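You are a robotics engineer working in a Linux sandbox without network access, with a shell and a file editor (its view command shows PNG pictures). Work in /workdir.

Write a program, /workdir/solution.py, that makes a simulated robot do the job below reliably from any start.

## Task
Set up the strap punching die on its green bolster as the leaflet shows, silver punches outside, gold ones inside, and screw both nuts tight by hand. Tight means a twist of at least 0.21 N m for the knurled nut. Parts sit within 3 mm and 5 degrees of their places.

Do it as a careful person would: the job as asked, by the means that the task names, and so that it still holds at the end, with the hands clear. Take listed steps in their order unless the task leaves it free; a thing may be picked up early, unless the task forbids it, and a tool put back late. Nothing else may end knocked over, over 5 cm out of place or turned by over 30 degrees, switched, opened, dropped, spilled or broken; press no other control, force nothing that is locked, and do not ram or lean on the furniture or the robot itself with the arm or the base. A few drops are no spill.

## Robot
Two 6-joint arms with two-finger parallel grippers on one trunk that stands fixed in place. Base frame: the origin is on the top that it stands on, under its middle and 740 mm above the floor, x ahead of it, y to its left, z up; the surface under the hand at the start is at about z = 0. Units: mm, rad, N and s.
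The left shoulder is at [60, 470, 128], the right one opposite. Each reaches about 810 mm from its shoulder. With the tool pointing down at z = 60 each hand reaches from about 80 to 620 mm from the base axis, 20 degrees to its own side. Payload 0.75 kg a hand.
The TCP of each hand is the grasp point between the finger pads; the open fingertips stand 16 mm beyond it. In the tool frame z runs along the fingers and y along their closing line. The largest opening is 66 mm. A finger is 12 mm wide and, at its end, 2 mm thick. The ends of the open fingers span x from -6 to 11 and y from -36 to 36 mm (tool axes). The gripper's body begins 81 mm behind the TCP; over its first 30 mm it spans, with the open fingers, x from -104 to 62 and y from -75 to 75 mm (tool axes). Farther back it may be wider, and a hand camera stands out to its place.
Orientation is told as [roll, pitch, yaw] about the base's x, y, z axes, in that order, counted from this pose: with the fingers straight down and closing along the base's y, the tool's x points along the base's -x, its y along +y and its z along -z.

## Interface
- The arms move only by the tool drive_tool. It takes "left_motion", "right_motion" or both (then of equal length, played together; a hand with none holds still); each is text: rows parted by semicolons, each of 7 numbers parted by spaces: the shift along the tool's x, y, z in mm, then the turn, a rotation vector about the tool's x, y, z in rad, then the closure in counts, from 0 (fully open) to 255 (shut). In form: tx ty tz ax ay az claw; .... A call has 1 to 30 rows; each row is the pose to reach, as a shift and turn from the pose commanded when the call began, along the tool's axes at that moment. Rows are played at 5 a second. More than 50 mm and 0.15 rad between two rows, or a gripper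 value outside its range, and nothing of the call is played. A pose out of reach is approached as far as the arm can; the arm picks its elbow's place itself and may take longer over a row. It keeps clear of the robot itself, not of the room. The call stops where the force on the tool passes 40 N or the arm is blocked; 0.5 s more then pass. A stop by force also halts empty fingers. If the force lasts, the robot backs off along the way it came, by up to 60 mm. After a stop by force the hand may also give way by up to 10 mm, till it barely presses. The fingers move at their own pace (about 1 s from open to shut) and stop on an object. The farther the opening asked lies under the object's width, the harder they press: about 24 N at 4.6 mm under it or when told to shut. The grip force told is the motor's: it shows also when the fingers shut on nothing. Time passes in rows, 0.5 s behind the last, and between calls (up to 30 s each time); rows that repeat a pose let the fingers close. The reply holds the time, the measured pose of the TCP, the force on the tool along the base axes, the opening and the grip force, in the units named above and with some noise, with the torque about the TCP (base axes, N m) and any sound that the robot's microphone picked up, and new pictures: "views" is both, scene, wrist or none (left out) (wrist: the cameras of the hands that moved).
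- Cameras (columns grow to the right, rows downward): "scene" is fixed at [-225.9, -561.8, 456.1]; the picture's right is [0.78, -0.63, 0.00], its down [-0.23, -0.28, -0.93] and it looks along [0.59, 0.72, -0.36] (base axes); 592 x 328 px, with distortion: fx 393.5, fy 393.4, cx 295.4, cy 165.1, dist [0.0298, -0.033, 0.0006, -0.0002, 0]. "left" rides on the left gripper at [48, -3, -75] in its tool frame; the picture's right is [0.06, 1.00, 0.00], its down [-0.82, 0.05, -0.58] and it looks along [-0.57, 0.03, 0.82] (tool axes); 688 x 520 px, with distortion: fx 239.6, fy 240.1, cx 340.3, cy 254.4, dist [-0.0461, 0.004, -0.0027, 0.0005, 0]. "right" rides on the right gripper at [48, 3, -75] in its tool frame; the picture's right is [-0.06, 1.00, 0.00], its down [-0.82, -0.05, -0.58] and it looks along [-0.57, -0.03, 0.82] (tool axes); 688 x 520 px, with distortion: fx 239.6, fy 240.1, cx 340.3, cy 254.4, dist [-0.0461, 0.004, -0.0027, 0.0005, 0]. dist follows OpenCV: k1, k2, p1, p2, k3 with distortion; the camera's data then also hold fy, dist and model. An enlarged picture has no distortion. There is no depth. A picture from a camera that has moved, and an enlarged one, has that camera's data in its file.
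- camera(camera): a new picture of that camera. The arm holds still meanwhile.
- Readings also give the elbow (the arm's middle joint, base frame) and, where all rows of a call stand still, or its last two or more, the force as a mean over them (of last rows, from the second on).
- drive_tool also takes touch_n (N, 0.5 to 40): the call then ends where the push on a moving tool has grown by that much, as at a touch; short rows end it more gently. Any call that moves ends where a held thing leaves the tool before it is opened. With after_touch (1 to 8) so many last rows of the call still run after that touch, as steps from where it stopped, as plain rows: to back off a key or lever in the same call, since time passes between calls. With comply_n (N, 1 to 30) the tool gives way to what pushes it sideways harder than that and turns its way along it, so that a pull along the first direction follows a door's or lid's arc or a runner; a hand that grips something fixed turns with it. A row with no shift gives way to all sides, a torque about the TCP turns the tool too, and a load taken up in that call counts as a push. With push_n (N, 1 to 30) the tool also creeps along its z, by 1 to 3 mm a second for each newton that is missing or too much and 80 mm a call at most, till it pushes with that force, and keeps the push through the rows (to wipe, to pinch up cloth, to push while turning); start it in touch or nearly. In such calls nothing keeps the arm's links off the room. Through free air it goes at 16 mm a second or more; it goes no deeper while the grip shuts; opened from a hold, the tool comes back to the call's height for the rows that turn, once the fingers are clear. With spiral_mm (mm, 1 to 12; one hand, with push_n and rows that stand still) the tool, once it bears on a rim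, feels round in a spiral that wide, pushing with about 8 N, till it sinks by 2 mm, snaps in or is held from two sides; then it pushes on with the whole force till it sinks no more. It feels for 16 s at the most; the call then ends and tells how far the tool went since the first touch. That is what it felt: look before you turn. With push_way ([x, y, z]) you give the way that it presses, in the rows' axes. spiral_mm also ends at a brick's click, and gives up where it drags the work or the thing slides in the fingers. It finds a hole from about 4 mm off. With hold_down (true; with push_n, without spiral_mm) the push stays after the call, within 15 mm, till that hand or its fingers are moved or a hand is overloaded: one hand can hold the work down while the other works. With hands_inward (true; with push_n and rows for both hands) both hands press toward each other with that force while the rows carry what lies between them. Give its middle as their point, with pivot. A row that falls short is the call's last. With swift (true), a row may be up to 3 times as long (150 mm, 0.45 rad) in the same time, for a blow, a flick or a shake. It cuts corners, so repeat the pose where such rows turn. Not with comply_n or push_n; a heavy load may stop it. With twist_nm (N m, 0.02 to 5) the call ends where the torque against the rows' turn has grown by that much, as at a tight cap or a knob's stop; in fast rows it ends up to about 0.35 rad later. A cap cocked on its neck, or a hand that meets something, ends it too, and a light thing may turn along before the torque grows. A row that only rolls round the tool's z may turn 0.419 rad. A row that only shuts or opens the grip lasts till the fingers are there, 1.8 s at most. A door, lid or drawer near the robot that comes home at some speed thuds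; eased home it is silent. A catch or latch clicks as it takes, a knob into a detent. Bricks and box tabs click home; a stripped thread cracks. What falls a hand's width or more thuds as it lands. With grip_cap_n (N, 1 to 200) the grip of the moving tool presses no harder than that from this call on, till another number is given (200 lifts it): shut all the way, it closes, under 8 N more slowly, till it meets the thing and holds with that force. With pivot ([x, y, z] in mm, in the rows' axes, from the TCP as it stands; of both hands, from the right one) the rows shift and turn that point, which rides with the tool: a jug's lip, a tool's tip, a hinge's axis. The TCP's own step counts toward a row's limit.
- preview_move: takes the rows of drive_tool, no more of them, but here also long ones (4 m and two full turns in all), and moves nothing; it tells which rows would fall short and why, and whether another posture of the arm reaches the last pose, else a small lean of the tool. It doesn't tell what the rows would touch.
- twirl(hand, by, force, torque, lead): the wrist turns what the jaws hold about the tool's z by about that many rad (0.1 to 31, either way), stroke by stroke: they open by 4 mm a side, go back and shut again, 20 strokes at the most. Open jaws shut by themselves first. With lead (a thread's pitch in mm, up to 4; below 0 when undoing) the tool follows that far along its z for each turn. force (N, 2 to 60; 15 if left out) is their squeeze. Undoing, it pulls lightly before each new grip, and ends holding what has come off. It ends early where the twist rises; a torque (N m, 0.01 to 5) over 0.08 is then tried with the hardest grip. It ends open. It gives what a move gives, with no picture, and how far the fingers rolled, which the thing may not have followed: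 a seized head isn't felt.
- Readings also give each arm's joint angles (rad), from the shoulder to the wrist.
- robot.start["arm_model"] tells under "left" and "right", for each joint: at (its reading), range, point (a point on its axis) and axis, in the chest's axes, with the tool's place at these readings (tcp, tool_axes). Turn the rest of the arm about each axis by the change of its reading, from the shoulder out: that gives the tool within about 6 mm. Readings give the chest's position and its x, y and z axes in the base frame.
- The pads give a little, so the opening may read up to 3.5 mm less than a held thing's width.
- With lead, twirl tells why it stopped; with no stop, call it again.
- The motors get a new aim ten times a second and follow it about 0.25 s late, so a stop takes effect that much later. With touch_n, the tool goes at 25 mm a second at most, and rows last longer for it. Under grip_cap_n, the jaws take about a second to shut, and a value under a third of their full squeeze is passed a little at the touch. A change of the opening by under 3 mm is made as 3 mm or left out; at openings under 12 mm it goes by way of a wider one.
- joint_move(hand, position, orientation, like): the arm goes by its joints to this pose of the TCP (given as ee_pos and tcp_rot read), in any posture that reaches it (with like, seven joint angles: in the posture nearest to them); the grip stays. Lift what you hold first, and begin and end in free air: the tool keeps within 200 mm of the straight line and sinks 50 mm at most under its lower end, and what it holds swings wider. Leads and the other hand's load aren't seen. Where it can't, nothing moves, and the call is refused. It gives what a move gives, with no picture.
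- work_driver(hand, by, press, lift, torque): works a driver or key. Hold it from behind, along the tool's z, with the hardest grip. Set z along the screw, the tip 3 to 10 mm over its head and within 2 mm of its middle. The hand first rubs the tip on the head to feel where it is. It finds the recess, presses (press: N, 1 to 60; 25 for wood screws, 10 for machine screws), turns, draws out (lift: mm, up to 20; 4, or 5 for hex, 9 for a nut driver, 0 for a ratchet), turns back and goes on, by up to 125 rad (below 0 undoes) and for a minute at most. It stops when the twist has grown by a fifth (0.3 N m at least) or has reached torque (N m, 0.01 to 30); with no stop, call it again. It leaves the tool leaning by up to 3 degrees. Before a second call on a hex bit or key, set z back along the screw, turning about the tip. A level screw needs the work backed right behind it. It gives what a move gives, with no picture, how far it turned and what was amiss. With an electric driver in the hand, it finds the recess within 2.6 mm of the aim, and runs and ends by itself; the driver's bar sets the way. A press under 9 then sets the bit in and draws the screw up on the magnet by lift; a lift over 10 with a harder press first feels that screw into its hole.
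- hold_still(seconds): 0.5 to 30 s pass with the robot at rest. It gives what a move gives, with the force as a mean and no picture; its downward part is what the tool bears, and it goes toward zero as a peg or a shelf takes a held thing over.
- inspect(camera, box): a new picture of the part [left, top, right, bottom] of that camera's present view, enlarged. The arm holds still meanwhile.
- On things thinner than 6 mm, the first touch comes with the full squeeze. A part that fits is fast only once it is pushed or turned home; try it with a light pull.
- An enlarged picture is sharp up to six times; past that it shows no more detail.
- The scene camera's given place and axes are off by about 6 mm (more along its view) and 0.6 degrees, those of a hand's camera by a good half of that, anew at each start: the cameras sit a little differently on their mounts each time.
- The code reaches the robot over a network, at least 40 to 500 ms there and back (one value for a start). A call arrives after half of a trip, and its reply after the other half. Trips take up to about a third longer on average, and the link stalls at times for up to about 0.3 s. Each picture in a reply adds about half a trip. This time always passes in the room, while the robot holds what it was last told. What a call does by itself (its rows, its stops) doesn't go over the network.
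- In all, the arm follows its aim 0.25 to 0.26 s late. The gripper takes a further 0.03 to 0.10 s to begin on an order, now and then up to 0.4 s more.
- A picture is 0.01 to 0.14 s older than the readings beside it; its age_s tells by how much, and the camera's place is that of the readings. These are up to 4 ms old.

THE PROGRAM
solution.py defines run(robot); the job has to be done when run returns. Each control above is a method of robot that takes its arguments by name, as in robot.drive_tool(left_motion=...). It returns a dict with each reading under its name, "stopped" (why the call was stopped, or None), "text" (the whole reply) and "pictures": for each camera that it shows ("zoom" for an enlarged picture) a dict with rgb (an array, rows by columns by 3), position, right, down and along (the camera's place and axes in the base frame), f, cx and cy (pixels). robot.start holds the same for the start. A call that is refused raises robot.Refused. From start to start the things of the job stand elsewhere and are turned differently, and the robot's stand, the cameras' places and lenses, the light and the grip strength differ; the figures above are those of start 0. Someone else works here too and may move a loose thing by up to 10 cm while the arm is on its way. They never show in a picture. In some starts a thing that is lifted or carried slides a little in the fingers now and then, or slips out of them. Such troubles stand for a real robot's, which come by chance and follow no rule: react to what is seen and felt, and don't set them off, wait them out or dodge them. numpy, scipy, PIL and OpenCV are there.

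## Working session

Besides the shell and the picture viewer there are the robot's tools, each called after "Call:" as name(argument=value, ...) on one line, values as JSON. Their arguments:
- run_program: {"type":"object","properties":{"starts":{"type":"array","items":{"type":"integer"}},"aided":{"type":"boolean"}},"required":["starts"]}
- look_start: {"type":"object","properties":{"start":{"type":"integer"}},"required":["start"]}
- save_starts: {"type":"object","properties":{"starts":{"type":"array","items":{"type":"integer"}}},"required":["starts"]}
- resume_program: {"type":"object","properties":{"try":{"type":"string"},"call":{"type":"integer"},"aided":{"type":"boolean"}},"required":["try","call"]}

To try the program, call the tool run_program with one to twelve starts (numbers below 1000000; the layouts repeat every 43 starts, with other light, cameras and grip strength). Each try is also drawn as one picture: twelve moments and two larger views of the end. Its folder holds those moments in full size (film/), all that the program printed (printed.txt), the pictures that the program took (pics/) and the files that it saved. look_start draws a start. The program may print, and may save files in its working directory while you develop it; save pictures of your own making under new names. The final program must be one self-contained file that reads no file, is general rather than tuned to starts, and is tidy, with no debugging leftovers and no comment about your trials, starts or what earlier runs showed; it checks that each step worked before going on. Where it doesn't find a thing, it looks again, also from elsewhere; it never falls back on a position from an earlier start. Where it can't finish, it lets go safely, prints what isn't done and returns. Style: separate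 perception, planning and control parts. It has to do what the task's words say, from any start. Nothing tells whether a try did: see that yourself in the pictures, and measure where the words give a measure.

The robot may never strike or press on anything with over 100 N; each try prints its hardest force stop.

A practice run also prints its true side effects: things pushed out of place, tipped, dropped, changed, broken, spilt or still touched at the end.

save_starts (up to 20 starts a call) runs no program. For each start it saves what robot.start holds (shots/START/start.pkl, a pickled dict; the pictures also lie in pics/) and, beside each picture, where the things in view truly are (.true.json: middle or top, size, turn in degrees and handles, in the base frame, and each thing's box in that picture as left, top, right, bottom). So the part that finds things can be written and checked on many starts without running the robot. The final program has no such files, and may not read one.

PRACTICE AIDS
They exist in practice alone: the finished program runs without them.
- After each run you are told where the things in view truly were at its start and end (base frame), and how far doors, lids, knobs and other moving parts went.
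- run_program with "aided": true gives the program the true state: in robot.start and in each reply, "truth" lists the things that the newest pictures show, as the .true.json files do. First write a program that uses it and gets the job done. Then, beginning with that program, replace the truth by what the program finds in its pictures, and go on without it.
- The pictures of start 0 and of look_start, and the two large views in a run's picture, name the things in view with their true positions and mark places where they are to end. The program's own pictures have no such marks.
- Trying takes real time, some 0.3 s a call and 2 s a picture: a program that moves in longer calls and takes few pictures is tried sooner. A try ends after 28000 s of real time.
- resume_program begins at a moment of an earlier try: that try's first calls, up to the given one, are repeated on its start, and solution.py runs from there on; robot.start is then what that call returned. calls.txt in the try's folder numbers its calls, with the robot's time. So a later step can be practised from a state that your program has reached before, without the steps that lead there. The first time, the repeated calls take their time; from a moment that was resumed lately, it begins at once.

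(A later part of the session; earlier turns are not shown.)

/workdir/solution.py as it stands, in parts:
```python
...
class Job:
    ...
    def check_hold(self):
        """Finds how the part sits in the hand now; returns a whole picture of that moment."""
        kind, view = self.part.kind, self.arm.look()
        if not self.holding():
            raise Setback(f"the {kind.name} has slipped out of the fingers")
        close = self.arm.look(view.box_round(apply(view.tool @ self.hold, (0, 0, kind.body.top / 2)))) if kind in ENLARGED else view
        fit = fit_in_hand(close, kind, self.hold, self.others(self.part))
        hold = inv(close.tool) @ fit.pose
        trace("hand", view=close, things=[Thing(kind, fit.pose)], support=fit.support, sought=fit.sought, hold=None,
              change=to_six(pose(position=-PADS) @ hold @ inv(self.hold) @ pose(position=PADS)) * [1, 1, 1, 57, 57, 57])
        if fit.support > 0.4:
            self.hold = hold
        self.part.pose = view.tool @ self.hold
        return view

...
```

```bash
cd /workdir/runs/013_start2; grep -vE ' (seat|slot|miss) |scores=\[\]' trace.txt | sed 's/stopped=None //; s/; the commanded pose is now the measured one//; s/hold=None//; s/stopped in row//' | cut -c1-150; grep -h -iE "sound|thud|click|crack" replies.txt | sort | uniq -c
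```

```text
1 c469 t0 plan kind=knurled nut y=-88.00 cost=0.55 to=[315.69 -46.78 100.  ] drag=False how=('right', 0)
2 c471 t1029 pick support=0.97 moved=[0.03 1.16 0.  ]
3 c476 t1042 pick support=0.93 moved=[0.41 0.35 0.  ]
4 c477 t1045 down miss=[-0.1   0.31 -0.5 ]
5 c478 t1045 pick support=0.83 moved=[-0.12  0.22  0.  ]
6 c479 t1047 grip opening=29.00 miss=[-0.79  0.08 -2.09]
7 c481 t1049 hand support=0.93 sought=60  change=[-0.46 -0.82 -0.37  0.16 -1.89  0.06]
8 c485 t1061 hand support=1.00 sought=61  change=[ 0.03  0.65  0.61 -0.15  0.22 -0.06]
10 c485 t1061 line error=1.10 miss=[-0.76 -0.79 -0.01 -0.02  0.23 -0.06] dq=[-0.3   3.62  1.54 -0.77 -0.95 -1.32]
11 c487 t1066 hand support=0.98 sought=59  change=[-0.01  0.09  0.16 -0.09  0.1  -0.01]
13 c487 t1066 line error=0.95 miss=[-0.17  0.94 -0.01  0.03 -0.08 -0.16] dq=[-1.5  -1.88  1.41  2.93  1.53 -4.44]
14 c489 t1070 hand support=1.00 sought=61  change=[ 0.05 -0.28  0.24 -0.08  0.02  0.02]
16 c489 t1070 line error=0.48 miss=[-0.42  0.24 -0.01  0.    0.1   0.01] dq=[-1.21  0.62  2.22 -0.63 -0.67 -1.05]
17 c491 t1072 hand support=0.98 sought=59  change=[-0.03  0.47 -0.15 -0.05 -0.18 -0.04]
19 c491 t1072 dip depth=2.10 force=[-1.0, 0.2, 3.2]
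20 c493 t1079 stroke roll=2.79 at=[315.75 -45.11 129.27] twist=-0.01
22 c496 t1084 nut support=0.82 at=[-1.16  1.1   9.06]
24 c499 t1092 stroke roll=2.79 at=[315.74 -45.81 128.16] twist=0.07
26 c502 t1097 nut support=0.86 at=[-0.79  1.09  8.37]
28 c505 t1105 stroke roll=2.79 at=[315.95 -45.21 127.47] twist=0.05
30 c508 t1110 nut support=0.77 at=[-1.06  1.01  6.72]
32 c511 t1118 stroke roll=2.79 at=[315.94 -46.19 126.59] twist=0.04
34 c514 t1123 nut support=0.80 at=[-1.01  1.02  5.59]
36 c517 t1131 stroke roll=2.79 at=[315.94 -46.   125.35] twist=0.06
38 c520 t1136 nut support=0.77 at=[-0.62  1.29  5.22]
40 c523 t1144 stroke roll=2.79 at=[315.84 -45.41 123.34] twist=0.03
42 c526 t1149 nut support=0.80 at=[-0.83  1.26  4.08]
44 c529 t1157 stroke roll=2.79 at=[316.06 -45.29 122.29] twist=0.05
46 c532 t1162 nut support=0.82 at=[-0.66  1.29  3.15]
48 c535 t1170 stroke stopped= 13 (right hand): the torque grew by the amount asked roll=1.54 at=[303.9  -39.71 121.1 ] twist=0.06
50 c538 t1174 nut support=0.85 at=[-0.86  1.15  1.77]
54 c543 t1189 twist twist=0.13 lag=8.35 roll=-2814.37 at=[316.57 -45.29 125.32] w=28.40
55 c544 t1190 twist twist=0.11 lag=16.20 roll=-2807.22 at=[316.57 -45.39 125.32] w=28.40
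56 c545 t1191 twist twist=0.18 lag=20.14 roll=-2796.16 at=[316.47 -45.39 125.41] w=28.10
57 c546 t1192 twist twist=0.21 lag=25.35 roll=-2786.37 at=[316.36 -45.38 125.42] w=28.10
58 c547 t1193 twist twist=0.20 lag=22.10 roll=-2768.12 at=[316.46 -45.38 125.41] w=28.10
59 c548 t1194 twist twist=0.18 lag=16.47 roll=-2747.50 at=[316.25 -45.5  125.47] w=28.10
60 c549 t1196 twist twist=0.27 lag=27.49 roll=-2743.51 at=[316.25 -45.5  125.37] w=28.10
61 c550 t1196 twist twist=0.28 lag=28.00 roll=-2729.02 at=[316.36 -45.4  125.39] w=28.10
62 c551 t1198 twist twist=0.32 lag=35.42 roll=-2721.44 at=[316.36 -45.41 125.48] w=28.10
63 c552 t1199 twist twist=0.28 lag=33.88 roll=-2704.90 at=[316.46 -45.3  125.4 ] w=28.10
64 c553 t1200 twist twist=0.36 lag=36.26 roll=-2692.28 at=[316.36 -45.39 125.5 ] w=28.10
66 c558 t1206 check support=0.99 off=[-0.95  0.97 -0.54 -0.92  0.83 -0.16]
67 c558 t1206 plan kind=knurled nut y=88.00 cost=6.29 to=[170.  15.   0.] drag=False how=('right', -12)
68 c563 t1225 pick support=1.00 moved=[ 0.45 -0.57  0.  ]
69 c568 t1238 pick support=1.00 moved=[-0.17  0.05  0.  ]
70 c569 t1241 down miss=[-0.19 -1.34  0.54]
71 c570 t1241 pick support=0.95 moved=[0.   0.16 0.  ]
72 c571 t1243 grip opening=29.00 miss=[-0.63 -1.39 -0.43]
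73 c573 t1245 hand support=1.00 sought=52  change=[-0.32 -0.3   0.8   0.05 -0.81  0.03]
74 c577 t1256 hand support=0.98 sought=51  change=[-0.38  0.04  0.38  0.1  -0.05  0.01]
75 c580 t1263 plan kind=knurled nut y=88.00 cost=0.42 to=[315.65 129.22 100.  ] drag=False how=('left', 0)
76 c585 t1278 pick support=0.20 moved=[1.35 2.57 0.  ]
77 c585 t1278 setback what=the knurled nut is not where it was
78 c614 t1326 found kind=punch stand scores=[(1.0, 297, -179), (0.36, 320, -585), (0.34, 558, -586)]
90 c614 t1326 found kind=knurled nut scores=[(0.68, 215, 32), (0.24, 14, -614), (0.22, 54, 362)]
91 c614 t1326 survey 
92 c614 t1326 plan kind=knurled nut y=88.00 cost=0.60 to=[315.65 129.22 100.  ] drag=False how=('left', 0)
93 c618 t1346 pick support=0.66 moved=[ 0.47 -1.18  0.  ]
94 c621 t1352 pick support=0.55 moved=[ 0.04 -0.31  0.  ]
95 c622 t1354 down miss=[ 0.35 -1.17  1.34]
96 c623 t1354 pick support=0.60 moved=[0.63 0.19 0.  ]
97 c624 t1356 grip opening=28.10 miss=[ 0.05 -0.97  0.34]
98 c626 t1358 hand support=0.70 sought=60  change=[ 1.02  0.12 -2.33 -0.17  5.81 -0.  ]
99 c631 t1374 hand support=0.62 sought=60  change=[-0.26 -0.06  0.59  0.04  0.2   0.  ]
101 c631 t1374 line error=0.53 miss=[ 0.52  0.06 -0.02 -0.14  0.27  0.04] dq=[-0.81  1.8   4.06  1.18 -3.95 -0.36]
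102 c633 t1377 hand support=0.62 sought=63  change=[-2.03  0.31  5.21  0.6  10.14 -0.1 ]
104 c633 t1377 dip depth=5.26 force=[-5.0, 5.9, 9.1]
105 c635 t1384 stroke roll=2.79 at=[313.46 125.1  132.1 ] twist=0.06
107 c638 t1391 nut support=0.23 at=[-0.28  0.25  8.6 ]
108 c638 t1391 setback what=the knurled nut has not stayed on its stud
109 c667 t1438 found kind=punch stand scores=[(1.0, 297, -179), (0.36, 320, -585), (0.33, 569, -594)]
121 c667 t1438 found kind=knurled nut scores=[(0.2, 54, 364), (0.17, 14, -594), (0.15, 26, 366)]
122 c667 t1438 survey 
123 c667 t1438 setback what=no knurled nut was found
```

```bash
cd /workdir; wc -l src/*.py dev/harness.py; ls runs; cat src/h_job.py
```

```text
  134 src/a_geometry.py
  123 src/b_models.py
  288 src/c_vision.py
  198 src/d_colour.py
  106 src/e_calibration.py
  281 src/f_planning.py
  191 src/g_control.py
  454 src/h_job.py
   47 dev/harness.py
 1822 total
003_start0
004_start0
005_start0
006_start1
006_start12
006_start18
006_start9
007_start14
007_start15
007_start2
007_start37
007_start7
007_start8
008_start2
008_start7
009_start2
010_start2
011_start2
012_start2
013_start2
# ======================================================================================
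# The job
# ======================================================================================


@dataclass(eq=False)
class Seat:
    """Where a part belongs in the frame of a base, and the height at which it begins to go in or on."""
    kind: Kind
    base: Thing
    x: float
    y: float
    z: float
    entry: float
    slack: float
    drop: float = 0.0
    part: Thing = None

    def frame(self, base_pose=None):
        return (self.base.pose if base_pose is None else base_pose) @ flat(self.x, self.y, 0, self.z)

    @property
    def station(self):
        return Station(self.frame(), self.entry + HOVER - self.z, self.drop)


HOVER = 9.0
ENLARGED = (PEG, *PUNCHES, BUSH, SPRING)


def die_steps(bolster):
    """The leaflet's steps in their order."""
    def on_pillars(kind, z, slack, drop=0.0):
        return [Seat(kind, bolster, 0, side * PILLAR_Y, z, STUD_TOP, slack, drop) for side in SIDES]

    def in_plate(kind, y):
        return [Seat(kind, bolster, 0, side * y, 30, 50, 0.9) for side in SIDES]

    return [[Seat(PAD, bolster, 0, 0, POCKET_FLOOR, BOLSTER_TOP, 0.6)],
            [Seat(PEG, bolster, x, y, 8, BOLSTER_TOP, 0.7) for x, y in PEG_HOLES],
            on_pillars(BUSH, BOLSTER_TOP, 1.6, 12),
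            [Seat(PLATE, bolster, 0, 0, 38, STUD_TOP, 1.4)],
            in_plate(GOLD_PUNCH, INNER_Y),
            in_plate(SILVER_PUNCH, OUTER_Y),
            on_pillars(SPRING, 50, 1.6),
            [Seat(BAR, bolster, 0, 0, 90, STUD_TOP, 1.4)],
            on_pillars(NUT, 100, 0.7)]


def trace(*a, **k):
    pass


class Job:
    SURVEY = ((230, 390, 250, -0.2), (400, 370, 250, 0.2), (350, 150, 250, 0.45), (370, 130, 250, 0),
              (220, 130, 250, -0.05), (160, 170, 240, -0.4))
    MOST_SETBACKS = 10
    STROKE, PITCH, TWIST = 2.8, 1.25, 0.33

    def __init__(self, robot):
        start = robot.start
        kinematics = {hand: Kinematics(start["arm_model"][hand], start["chest position"]) for hand in HANDS}
        self.calibration = Calibration(kinematics)
        self.planner = Planner(kinematics)
        self.arms = {hand: Arm(robot, hand, kinematics[hand], self.calibration) for hand in HANDS}
        self.bolster = Thing(BOLSTER, np.eye(4))
        self.steps = die_steps(self.bolster)
        self.things, self.ruled_out, self.background = [], [], None
        self.arm = self.part = self.hold = self.origin = None
        self.setbacks = 0

    # ---- what is where ---------------------------------------------------------------

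    @property
    def seats(self):
        return [seat for step in self.steps for seat in step]

    def loose(self, kind):
        return [thing for thing in self.things if thing.kind is kind and all(thing is not seat.part for seat in self.seats)]

    def others(self, part):
        return [thing for thing in self.things if thing is not part]

    def heights(self, without=None):
        return HeightMap(self.background, self.others(without)) if self.things else None

    def park(self, arm):
        arm.set_opening(FULL_OPENING)
        arm.travel(pose(tool_rotation(0), (260, 440 * SIDES[HANDS.index(arm.hand)], 260)), self.heights())

    def use(self, hand):
        if self.arm and self.arm.hand != hand:
            self.park(self.arm)
        self.arm = self.arms[hand]
        return self.arm

    def look_from(self, hand, tool):
        self.use(hand).travel(tool, self.heights())
        return self.arm.look()

    def look_around(self, hand):
        side = SIDES[HANDS.index(hand)]
        return [self.look_from(hand, pose(tool_rotation(0, lean), (x, y * side, z))) for x, y, z, lean in self.SURVEY]

    def calibrate(self):
        for arm in self.arms.values():
            arm.anchor()
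            self.park(arm)
        views = []
        for hand, arm in self.arms.items():
            own = self.look_around(hand)
            self.calibration.add_fingers(own)
            arm.tint = table_tint([self.calibration.correct(view) for view in own])
            for view in own:
                view.tint = arm.tint
            views += own
        if not calibrate_on_bolster(self.calibration, views):
            raise Setback("the bolster was not found")
        for hand in HANDS[::-1]:
            views += [self.look_from(hand, tool) for tool in self.planner.bolster_viewpoints(hand, self.calibration.bolster)]
        calibrate_on_bolster(self.calibration, views)
        self.bolster.pose = self.calibration.bolster
        return views

    def take_stock(self, views):
        fixed = [self.bolster] + [seat.part for seat in self.seats if seat.part]
        wanted = [seat.kind for seat in self.seats if not seat.part]
        fixtures = fixture_heights(views, [arm.kinematics.shoulder for arm in self.arms.values()])
        self.things = fixed + take_inventory(views, wanted, fixed, self.ruled_out,
                                             lambda points: fixtures[HeightMap.cells(points)] < 20)
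        self.background = np.maximum(fixtures, clutter_heights(views, self.things))
        trace("survey", views=views)

    # ---- taking and carrying ---------------------------------------------------------

    def source(self, part, heights):
        return Station(part.pose, max(35, heights.top_under(part) + 10 - part.position[2]))

    def plan(self, part, seat):
        heights = self.heights(part)
        stops = [] if part.kind.has_shank else self.planner.free_spots(part.kind, heights)
        return self.planner.route(part.kind, self.source(part, heights), seat.station, heights, stops)

    def sight(self, part, shift, least):
        """Corrects a loose part's place from a new picture."""
        view = self.arm.look()
        fit = fit_thing(view, part, level_spread(part.kind, shift, shift / 100), self.things)
        trace("pick", view=view, things=[Thing(part.kind, fit.pose)], others=self.things, support=fit.support, moved=fit.pose[:3, 3] - part.position)
        if fit.support < least:
            self.ruled_out.append(part)
            raise Setback(f"the {part.kind.name} is not where it was")
        part.pose = fit.pose

    def grasp(self, part, stance):
        arm, kind = self.use(stance.hand), part.kind
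        grip = inv(part.pose) @ stance.tool
        arm.set_opening(FULL_OPENING)
        arm.travel(shifted(stance.tool, EZ * 70), self.heights())
        self.sight(part, 4, 0.5)
        arm.set_opening(stance.opening)
        arm.glide(shifted(part.pose @ grip, EZ * 30))
        arm.settle()
        self.sight(part, 1.5, 0.4)
        tool = part.pose @ grip
        arm.glide(tool, 12)
        trace("down", miss=arm.tool[:3, 3] - tool[:3, 3])
        self.sight(part, 1.5, 0.35)
        arm.move_fingers(0)
        trace("grip", opening=arm.opening, miss=arm.tool[:3, 3] - tool[:3, 3])
        self.part, self.origin, self.hold = part, part.pose, inv(arm.tool) @ part.pose
        self.hold[1, 3] = 0
        if not self.holding():
            raise Setback(f"the fingers did not close on the {kind.name}")
        return tool

    def holding(self):
        return self.part is not None and abs(self.arm.opening - grip_width(self.part.kind) + 1.2) < 3

    def check_hold(self):
        """Finds how the part sits in the hand now; returns a whole picture of that moment."""
        kind, view = self.part.kind, self.arm.look()
        if not self.holding():
            raise Setback(f"the {kind.name} has slipped out of the fingers")
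        close = self.arm.look(view.box_round(apply(view.tool @ self.hold, (0, 0, kind.body.top / 2)))) if kind in ENLARGED else view
        fit = fit_in_hand(close, kind, self.hold, self.others(self.part))
        hold = inv(close.tool) @ fit.pose
        trace("hand", view=close, things=[Thing(kind, fit.pose)], support=fit.support, sought=fit.sought, hold=None,
              change=to_six(pose(position=-PADS) @ hold @ inv(self.hold) @ pose(position=PADS)) * [1, 1, 1, 57, 57, 57])
        if fit.support > 0.4:
            self.hold = hold
        self.part.pose = view.tool @ self.hold
        return view

    def pick_up(self, part, stance):
        rise = self.source(part, self.heights(part)).rise
        tool = self.grasp(part, stance)
        self.arm.glide(shifted(tool, EZ * rise), 10)
        self.check_hold()

    def carry_over(self, station, height):
        """Carries the part to above a station, in a stance that suits the way it sits in the hand."""
        kind, heights = self.part.kind, self.heights(self.part)
        stance = self.planner.stance(self.arm.hand, kind, station, self.hold, heights, False)
        if stance is None:
            raise Setback(f"the {kind.name} sits too askew in the hand")
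        self.arm.travel(shifted(stance.tool, EZ * height), heights, thing_points(Thing(kind, self.hold), 8.0))
        return stance

    def tool_for(self, frame, stance):
        """The tool's pose that brings the held part to a pose, as near to the stance as the part's symmetry allows."""
        planned = stance.tool[:3, :3] @ self.hold[:3, :3]
        spin = wrap(np.arctan2(planned[1, 0] - planned[0, 1], planned[0, 0] + planned[1, 1]) - yaw_of(frame))
        spin = spin if self.part.kind.is_round else np.pi * round(spin / np.pi)
        return frame @ flat(0, 0, spin) @ inv(self.hold)

    def has_swung(self, stance):
        return norm(to_six(inv(stance.hold) @ self.hold) / (8, 8, 8, 0.1, 0.1, 1)) > 1

    def release(self, opening, rise=45.0):
        self.arm.move_fingers(opening)
        self.part = None
        self.arm.glide(shifted(self.arm.tool, EZ * rise), 15)

    def leave_here(self, opening):
        lying = self.arm.tool @ self.hold
        self.part.pose = flat(*lying[:2, 3], yaw_of(lying))
        self.release(opening)

    def set_down(self, station):
        for _ in range(3):
            stance = self.carry_over(station, 20)
            self.check_hold()
            if not self.has_swung(stance):
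                break
        self.arm.glide(shifted(self.tool_for(station.pose, stance), -EZ * 3), 6)
        self.leave_here(stance.opening)

    def drag(self, part, leg):
        tool = self.grasp(part, leg.take)
        self.arm.glide(shifted(tool, leg.leave.tool[:3, 3] - leg.take.tool[:3, 3] + EZ), 6)
        self.leave_here(leg.leave.opening)

    # ---- fitting parts ---------------------------------------------------------------

    def seat_in_view(self, view, seat):
        """The seat's pose as this view has it."""
        fit = fit_thing(view, seat.base, spread_of(1, 1, 0.8, 0.003, 0.003, 0.004), self.things)
        frame = seat.frame(fit.pose)
        shown = [Thing(seat.base.kind, fit.pose)]
        if seat.base is self.bolster and seat.kind in PUNCHES:
            plate = fit_thing(view, Thing(PLATE, fit.pose @ flat(0, 0, 0, 38)), spread_of(0.7, 0.7, yaw=0.006),
                              [thing for thing in self.things if thing.kind is not PLATE])
            frame = seat.frame(plate.pose @ flat(0, 0, 0, -38))
            shown.append(Thing(PLATE, plate.pose))
        trace("seat", view=view, things=shown, others=self.things, support=fit.support, off=frame[:3, 3] - seat.frame()[:3, 3])
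        return frame

    def line_up(self, seat, stance):
        """Hovers until the part, lowered by the shoulder alone, would meet its seat's entry; gives the seat's pose."""
        arm, kind = self.arm, seat.kind
        for attempt in range(8):
            frame = self.seat_in_view(self.check_hold(), seat)
            if self.has_swung(stance):
                return None
            entry = shifted(frame, EZ * (seat.entry - seat.z))
            goal = self.tool_for(entry, stance)
            landing = arm.kinematics.forward(arm.raised(arm.angles, entry[2, 3] - self.part.position[2]))
            miss = to_six(inv(goal @ self.hold) @ landing @ self.hold)
            error = norm(miss[:2]) + (0 if kind.is_round else abs(miss[5]) * kind.body.half_y * 0.7)
            trace("line", error=error, miss=miss * [1, 1, 1, 57, 57, 57], dq=(arm.aim - arm.angles) * 1000)
            if error < seat.slack * (1 + 0.1 * attempt) and norm(miss[3:5]) < 0.03 or attempt == 7:
                return frame
            arm.learn(0.4)
            arm.steady(arm.raised(arm.kinematics.inverse(goal), HOVER))

    def depth(self, seat):
        """How far the whole of the part has got past its seat's entry."""
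        frame = self.seat_in_view(self.check_hold(), seat)
        reach = 0 if seat.kind.is_round else 0.85 * seat.kind.body.half_y
        ends = apply(inv(frame) @ self.part.pose, [(0, reach, 0), (0, -reach, 0)])
        return seat.entry - seat.z - ends[:, 2].max()

    def enter(self, seat):
        """Starts the held part into its seat; gives the stance and the seat's pose."""
        arm, stance = self.arm, None
        for _ in range(6):
            if stance is None or self.has_swung(stance):
                stance = self.carry_over(seat.station, seat.station.rise + 3)
                arm.steady(arm.raised(arm.kinematics.inverse(shifted(stance.tool, EZ * (seat.entry - seat.z))), HOVER))
                arm.learn()
                arm.steady()
            frame = self.line_up(seat, stance)
            if frame is None:
                continue
            hover = arm.aim
            for extra in (HOVER + 7, 6):
                arm.dip(extra)
                depth = self.depth(seat)
                trace("dip", depth=depth, force=arm.reading[arm.hand + "_force"])
                if depth > (-1.0 if seat.kind is NUT else 2.5):
                    return stance, frame
            arm.follow([(arm.aim + hover) / 2, hover])
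            arm.steady()
        raise Setback(f"the {seat.kind.name} would not go into place")

    def insert(self, seat):
        arm, part = self.arm, self.part
        stance, frame = self.enter(seat)
        if seat.kind is NUT:
            self.screw_down(seat)
        else:
            tool = self.tool_for(shifted(frame, EZ * (seat.drop or -3)), stance)
            arm.glide(tool, 8)
            trace("home", miss=arm.tool[:3, 3] - tool[:3, 3], force=arm.reading[arm.hand + "_force"])
        part.pose = seat.frame()
        self.release(stance.opening, max(45, seat.entry - seat.z))
        if seat.kind is NUT:
            arm.anchor()
        arm.move_fingers(FULL_OPENING)
        view = arm.look()
        fit = fit_thing(view, Thing(part.kind, self.seat_in_view(view, seat)), spread_of(1, 1, 2, 0.03, 0.03, 0.01),
                        self.others(part))
        trace("check", view=view, things=[Thing(part.kind, fit.pose)], others=self.things, support=fit.support,
              off=to_six(inv(part.pose) @ fit.pose) * [1, 1, 1, 57, 57, 57])
        if part.kind in ENLARGED:
            close = arm.look(view.box_round(apply(part.pose, (0, 0, part.kind.body.top))))
            fit = fit_thing(close, Thing(part.kind, fit.pose), spread_of(1, 1, 2, 0.03, 0.03), self.others(part))
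            trace("close", view=close, things=[Thing(part.kind, fit.pose)], others=self.things, support=fit.support,
                  off=to_six(inv(part.pose) @ fit.pose) * [1, 1, 1, 57, 57, 57])
        seat.part = part

    def regrip_nut(self, seat):
        """Opens, turns back, centres the hand on the nut and grips it again; gives the nut's height over its seat."""
        arm, nut = self.arm, self.part
        arm.move_fingers(grip_width(NUT) + 12)
        arm.roll_to(-self.STROKE)
        view = arm.look()
        frame = self.seat_in_view(view, seat)
        guess = Thing(NUT, shifted(frame, EZ * (nut.position[2] - frame[2, 3] - 1)))
        fit = fit_thing(view, guess, spread_of(0.4, 0.4, 2, 0.01, 0.01), self.others(nut))
        trace("nut", view=view, things=[Thing(NUT, fit.pose)], support=fit.support, at=fit.pose[:3, 3] - frame[:3, 3])
        if fit.support < 0.45:
            self.part = None
            raise Setback("the knurled nut has not stayed on its stud")
        nut.pose, self.hold = fit.pose, hold_on(NUT)
        spin = yaw_of(arm.kinematics.forward(arm.aim) @ self.hold)
        goal = flat(*nut.position[:2], spin, nut.position[2]) @ inv(self.hold)
        for _ in range(3):
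            miss = (goal - arm.tool)[:3, 3]
            trace("miss", miss=miss)
            if norm(miss * (1, 1, 0.6)) < 1.3:
                break
            arm.steady(arm.kinematics.inverse(goal))
            arm.learn(0.4)
        arm.move_fingers(0)
        return nut.position[2] - frame[2, 3]

    def tighten(self):
        """Turns on in small steps until the wrist holds the full twist; gives the twist."""
        for _ in range(14):
            self.arm.roll_to(self.arm.aim[5] + 0.015)
            trace("twist", twist=self.arm.twist, lag=(self.arm.aim[5] - self.arm.angles[5]) * 1000, roll=self.arm.angles[5] * 1000, at=self.arm.tool[:3, 3], w=self.arm.opening)
            if self.arm.twist >= self.TWIST:
                break
        return self.arm.twist

    def screw_down(self, seat):
        """Runs the nut down stroke by stroke, the first one backward to square it on the thread."""
        arm, gap = self.arm, seat.entry - seat.z
        arm.roll_to(-self.STROKE)
        for _ in range(18):
            stopped = arm.roll_to(self.STROKE, 0.4 if gap > 2.5 else 0.19, twist_nm=0.2)
            trace("stroke", stopped=stopped, roll=arm.angles[5], at=arm.tool[:3, 3], twist=arm.twist)
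            gap = self.regrip_nut(seat)
            if stopped and gap < 2 and self.tighten() >= self.TWIST:
                return
            if not stopped:
                arm.dip(self.PITCH)
        raise Setback("the knurled nut would not come tight")

    # ---- the course of the work ------------------------------------------------------

    def advance(self, step):
        """Brings one of a step's parts one leg nearer to its seat."""
        seats = [seat for seat in step if seat.part is None]
        parts = self.loose(step[0].kind)
        if not parts:
            raise Setback(f"no {step[0].kind.name} was found")
        legs = {(part, seat): self.plan(part, seat) for part in parts for seat in seats}
        pairs = min((list(zip(parts, order)) for order in itertools.permutations(seats)),
                    key=lambda pairs: sum(min(legs[pair].cost, 1e3) for pair in pairs))
        part, seat = min(pairs, key=lambda pair: legs[pair].cost)
        leg = legs[part, seat]
        trace("plan", kind=part.kind.name, y=seat.y, cost=leg.cost, to=leg.end and leg.end.pose[:3, 3], drag=leg.dragged,
              how=leg.take and (leg.take.hand, int(np.degrees(np.arcsin(-leg.take.hold[0, 2])))))
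        if leg.take is None:
            raise Setback(f"the {part.kind.name} cannot be reached")
        if leg.dragged:
            return self.drag(part, leg)
        self.pick_up(part, leg.take)
        if np.allclose(leg.end.pose, seat.frame()):
            self.insert(seat)
        else:
            self.set_down(leg.end)

    def put_back(self):
        """Returns the held part to where it was taken from."""
        kind = self.part.kind
        if kind.has_shank:
            stand, = self.loose(STAND)
            x, y, z = apply(inv(stand.pose), self.origin[:3, 3])
            x, y = min(STAND_HOLES, key=lambda hole: np.hypot(hole[0] - x, hole[1] - y))
            self.insert(Seat(kind, stand, x, y, depth_in_stand(kind), STAND_TOP, 1.0))
        else:
            self.set_down(Station(self.origin, 35))

    def recover(self):
        """Frees the hand; what it does not hold any more is looked for anew."""
        arm = self.arm
        if self.holding():
            arm.glide(shifted(arm.tool, EZ * self.source(self.part, self.heights(self.part)).rise), 10)
            arm.anchor()
            self.check_hold()
            self.put_back()
        else:
            self.release(min(arm.opening + 8, FULL_OPENING), 70)
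            arm.anchor()
            arm.set_opening(FULL_OPENING)
            self.take_stock([view for hand in sorted(HANDS, key=lambda hand: hand != arm.hand) for view in self.look_around(hand)])

    def assemble(self):
        troubled = False
        for step in self.steps:
            while any(seat.part is None for seat in step):
                try:
                    if troubled:
                        self.recover()
                    troubled = False
                    self.advance(step)
                except Setback as setback:
                    print(f"Setback: {setback}")
                    trace("setback", what=str(setback))
                    self.setbacks, troubled = self.setbacks + 1, True
                    if self.setbacks > self.MOST_SETBACKS:
                        raise
        self.park(self.arm)

    def run(self):
        self.take_stock(self.calibrate())
        self.assemble()


def run(robot):
    Job(robot).run()
```

```bash
cd /workdir; cat src/g_control.py; cat dev/harness.py
```

```text
# ======================================================================================
# Control
# ======================================================================================


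class Setback(Exception):
    """A step did not work out as planned."""


def eased(count):
    share = np.arange(1, count + 1) / count
    return share * share * (3 - 2 * share)


def between(start, end, share):
    step = to_six(inv(start) @ end)
    return start @ to_pose(step * share)


class Arm:
    """Moves one hand to true poses, making up for the joints' offsets, sag and friction."""

    SAG = np.array([0, 40, 28, 45, 28, 0]) * 1e-6
    FRICTION = np.array([2.0, 11, 8, 3.5, 4, 4.7]) * 1e-3
    SHAKE = np.array([8.0, 26, 26, 16, 16, 16]) * 1e-3
    SHOULDER = np.eye(6)[1]

    def __init__(self, robot, hand, kinematics, calibration):
        self.robot, self.hand, self.kinematics, self.calibration = robot, hand, kinematics, calibration
        self.reading = dict(robot.start)
        self.claw = 0
        self.tint = np.ones(3)
        self.bias = np.zeros(6)
        self.command = self.aim = None

    def call(self, name, **arguments):
        reply = getattr(self.robot, name)(**arguments)
        self.reading.update(reply)
        return reply

    @property
    def read_tool(self):
        rotation = Rotation.from_euler("xyz", self.reading[f"{self.hand}_tcp_rot"]).as_matrix() @ TOOL_DOWN
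        return pose(rotation, self.reading[f"{self.hand}_ee_pos"])

    @property
    def angles(self):
        return self.kinematics.inverse(self.read_tool) + self.calibration.offsets(self.hand)

    @property
    def tool(self):
        return self.kinematics.forward(self.angles)

    @property
    def opening(self):
        return self.reading[f"{self.hand}_grip_width"]

    @property
    def twist(self):
        """The torque that the hand exerts about its own axis, clockwise as seen from the wrist."""
        return -float(self.read_tool[:3, 2] @ self.reading[f"{self.hand}_wrist_torque"])

    def look(self, box=None):
        if box is None:
            picture = self.call("camera", camera=self.hand)["pictures"][self.hand]
        else:
            picture = self.call("inspect", camera=self.hand, box=[int(edge) for edge in box])["pictures"]["zoom"]
        view = View(picture, self.hand, self.kinematics.inverse(self.read_tool), self.read_tool, self.opening)
        view.tint = self.tint
        return self.calibration.correct(view)

    def order_for(self, angles):
        """The pose to command so that the joints, but for friction, come to rest at these true angles."""
        lever = self.kinematics.jacobian(angles, self.kinematics.forward(angles)[:3, 3])[2]
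        return self.kinematics.forward(angles - self.calibration.offsets(self.hand) + self.SAG * lever + self.bias)

    def anchor(self):
        """Makes the commanded pose known again; the hand must be in free air."""
        self.aim = self.angles
        self.command = self.order_for(self.aim)
        self.call("joint_move", hand=self.hand, position=self.command[:3, 3].tolist(),
                  orientation=Rotation.from_matrix(self.command[:3, :3] @ TOOL_DOWN).as_euler("xyz").tolist(),
                  like=list(self.reading[f"{self.hand}_joint angles"]))

    def lose_track(self):
        """After a stop the robot takes the measured pose for the commanded one."""
        self.aim, self.command = self.angles, self.read_tool

    def rows(self, orders):
        steps = (to_six(inv(self.command) @ order) for order in orders)
        return ";".join(" ".join(f"{value:.5f}" for value in step) + f" {self.claw}" for step in steps)

    def play(self, orders, **options):
        for start in range(0, len(orders), 20):
            batch = orders[start:start + 20]
            reply = self.call("drive_tool", **{f"{self.hand}_motion": self.rows(batch)}, views="none", **options)
            self.command = batch[-1]
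            if reply["stopped"]:
                self.lose_track()
                raise Setback(f"the {self.hand} arm was stopped: {reply['stopped']}")

    def follow(self, path):
        """Moves through true joint angles, each joint led by its friction the way it is going."""
        steps = np.diff([self.aim, *path], axis=0)
        lead, orders = np.zeros(6), []
        for angles, step in zip(path, steps):
            lead = np.clip(lead + 3 * step, -self.FRICTION, self.FRICTION)
            orders.append(self.order_for(angles + lead))
        self.aim = path[-1]
        self.play(orders)

    def line(self, start, end, speed):
        """Joint angles along a straight line, at most so many mm a row apart."""
        step = to_six(inv(start) @ end)
        count = int(np.ceil(1.5 * max(norm(step[:3]) / speed, norm(step[3:]) / 0.1, 1)))
        return [self.kinematics.inverse(between(start, end, share)) for share in eased(count)]

    def sweep(self, start, end):
        """Joint angles on the direct way between two postures."""
        tools = [self.kinematics.forward(start + share * (end - start)) for share in np.linspace(0, 1, 9)]
        steps = np.array([to_six(inv(a) @ b) for a, b in zip(tools, tools[1:])])
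        count = int(np.ceil(12 * max(norm(steps[:, :3], axis=1).max() / 38, norm(steps[:, 3:], axis=1).max() / 0.12, 0.1)))
        return [start + share * (end - start) for share in eased(count)]

    def within_reach(self, tool):
        """The pose, drawn in toward the shoulder as far as is needed."""
        wrist = self.kinematics.wrist(tool)
        excess = norm(wrist[:2]) - np.sqrt(max(MAX_REACH ** 2 - wrist[2] ** 2, 1e4))
        return shifted(tool, -max(excess, 0) * unit(wrist * (1, 1, 0)))

    def glide(self, tool, speed=20.0):
        self.follow(self.line(self.kinematics.forward(self.aim), self.within_reach(tool), speed))

    def travel(self, goal, heights=None, load=None):
        """Up, across at the lowest height that is clear for the hand and the points of its load, and down."""
        start, goal = self.kinematics.forward(self.aim), self.within_reach(goal)
        hull = np.vstack([gripper_points(FULL_OPENING)] + ([] if load is None else [load]))
        for level in np.arange(max(start[2, 3], goal[2, 3]), 340, 12):
            ends = [self.within_reach(shifted(tool, EZ * (level - tool[2, 3]))) for tool in (start, goal)]
            across = self.sweep(*(self.kinematics.inverse(end) for end in ends))
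            if heights is None or all(heights.clearance(apply(self.kinematics.forward(angles), hull) - 12 * EZ) >= 18
                                      for angles in across):
                break
        up, down = (self.line(a, b, 30) if norm(a[:3, 3] - b[:3, 3]) > 0.5 else []
                    for a, b in ((start, ends[0]), (ends[1], goal)))
        self.follow(up + across + down)

    def steady(self, angles=None, size=1.0):
        """Eases the joints out of their friction with a dying wiggle, and learns from where they come to rest."""
        self.aim = self.aim if angles is None else angles
        shares = np.linspace(1, 0.12, 13) * (-1.0) ** np.arange(13)
        self.play([self.order_for(self.aim + share * size * self.SHAKE) for share in np.r_[0.5, -shares, 0]])

    def learn(self, gain=0.6):
        self.bias = np.clip(self.bias + gain * (self.aim - self.angles), -0.03, 0.03)

    def settle(self, tolerance=1.5):
        for _ in range(3):
            self.steady()
            miss = self.kinematics.forward(self.aim)[:3, 3] - self.tool[:3, 3]
            self.learn()
            if norm(miss * (1, 1, 0.5)) < tolerance:
                break

    def raised(self, angles, height):
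        """The posture with the shoulder alone turned, so that the tool comes up by about this much."""
        lever = self.kinematics.jacobian(angles, self.kinematics.forward(angles)[:3, 3])[2, 1]
        return angles + self.SHOULDER * height / lever

    def dip(self, depth):
        """Lowers the tool by the shoulder alone, which leaves the other joints where they have settled."""
        self.follow([self.raised(self.aim, -depth * share) for share in np.linspace(0.2, 1, 5)])

    def roll_to(self, angle, step=0.4, **options):
        """Turns the wrist's last joint alone; tells why it was stopped, if it was."""
        change = angle - self.aim[5]
        steps = np.linspace(0, change, min(int(abs(change) / step) + 2, 31))[1:]
        rows = ";".join(f"0 0 0 0 0 {each:.4f} {self.claw}" for each in steps)
        reply = self.call("drive_tool", **{f"{self.hand}_motion": rows}, views="none", **options)
        self.command = self.command @ flat(0, 0, change)
        self.aim = np.r_[self.aim[:5], angle]
        if reply["stopped"]:
            self.lose_track()
        return reply["stopped"]

    def set_opening(self, width):
        self.claw = int(np.clip(round(255 * (1 - width / FULL_OPENING)), 0, 255))

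    def move_fingers(self, width):
        self.set_opening(width)
        self.play([self.command] * 3)
import pickle,time,traceback,os
np.set_printoptions(precision=2,suppress=True,linewidth=200)
DEV=dict(n=0,job=None,clock=0,truth={})
def _dots(v,things,others):
    k=2;im=cv2.resize(np.ascontiguousarray(v.rgb[...,::-1]).astype(np.uint8),None,fx=k,fy=k,interpolation=cv2.INTER_CUBIC);eye=v.camera[:3,3]
    for t in things:
        P=apply(t.pose,kind_edges(t.kind,apply(inv(t.pose),eye)).points);P=P[v.shows(P)]
        if len(P): P=P[in_sight(P,eye,list(things)+[o for o in others if norm(o.position-t.position)>6 or o.kind is not t.kind])]
        for u in v.project(P): cv2.circle(im,tuple(int(a) for a in ((u+.5)*k-.5)*16),12,(255,0,255),-1,cv2.LINE_AA,4)
    return im
def _vd(v): return {a:b for a,b in v.__dict__.items() if a!='colours'}
def _td(ts): return [(t.kind.name,t.pose.copy()) for t in ts]
def trace(tag,view=None,things=(),others=(),views=None,**k):
    DEV['n']+=1;n=DEV['n']
    f=lambda x:'%.2f'%x if isinstance(x,float) else str(x)
    with open('trace.txt','a') as o: o.write('%d c%d t%.0f %s '%(n,DEV.get('calls',0),DEV['clock'],tag)+' '.join(a+'='+f(b) for a,b in k.items())+'\n')
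    if view is not None:
        pickle.dump(dict(view=_vd(view),things=_td(things),others=_td(others),all=_td(DEV['job'].things),k=k),open('dbg_%03d_%s.pkl'%(n,tag),'wb'))
    if views is not None: pickle.dump(dict(views=[_vd(v) for v in views],all=_td(DEV['job'].things),values=DEV['job'].calibration.values,bg=DEV['job'].background),open('dbg_%03d_%s.pkl'%(n,tag),'wb'))
    if tag=='plan':
        j=DEV['job'];st=dict(things=_td(j.things),bg=j.background,values=j.calibration.values,working=j.arm and j.arm.hand,seats=[j.things.index(s.part) if s.part in j.things else None for t in j.steps for s in t],arms={h:{a:getattr(x,a) for a in('claw','tint','bias','command','aim')} for h,x in j.arms.items()},start={a:b for a,b in DEV['start'].items() if a!='pictures'})
        pickle.dump(st,open('state_%d.pkl'%DEV.get('calls',0),'wb'))
class Spy:
    def __init__(s,r): s.r=r;s.start=r.start;s.Refused=r.Refused
    def __getattr__(s,n):
        def f(**k):
            DEV['calls']=DEV.get('calls',0)+1
            r=getattr(s.r,n)(**k);DEV['clock']=r.get('clock',DEV['clock'])
            with open('replies.txt','a') as o: o.write('== %d %s %s\n%s\n'%(DEV['calls'],n,{a:(b if len(str(b))<80 else '..') for a,b in k.items()},r['text'][:1500]))
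            return r
        return f
KINDS={k.name:k for k in(BOLSTER,STAND,PAD,PLATE,BAR,BUSH,SPRING,NUT,PEG,GOLD_PUNCH,SILVER_PUNCH)}
def restore(robot,path):
    st=pickle.load(open(path,'rb'));spy=Spy(robot);spy.start=DEV['start']={**st['start'],**robot.start,'arm_model':st['start']['arm_model']};j=DEV['job']=Job(spy);DEV['calls']=int(path.split('_')[-1][:-4])
    j.things=[Thing(KINDS[n],p) for n,p in st['things']];j.bolster.pose=j.things[0].pose;j.things[0]=j.bolster;j.background=st['bg'];j.calibration.values=st['values'];j.arm=j.arms[st['working']]
    for s,i in zip([s for t in j.steps for s in t],st['seats']): s.part=None if i is None else j.things[i]
    for h,x in j.arms.items(): x.__dict__.update(st['arms'][h])
    return j
def run(robot):
    t0=time.time()
    try:
        if RESUME: restore(robot,RESUME).assemble()
        else: DEV['start']=robot.start;DEV['job']=Job(Spy(robot));DEV['job'].run()
    except Exception as e: print(traceback.format_exc()[-500:])
    print('real %.0f s'%(time.time()-t0))
RESUME=None
Job.MOST_SETBACKS=3
```

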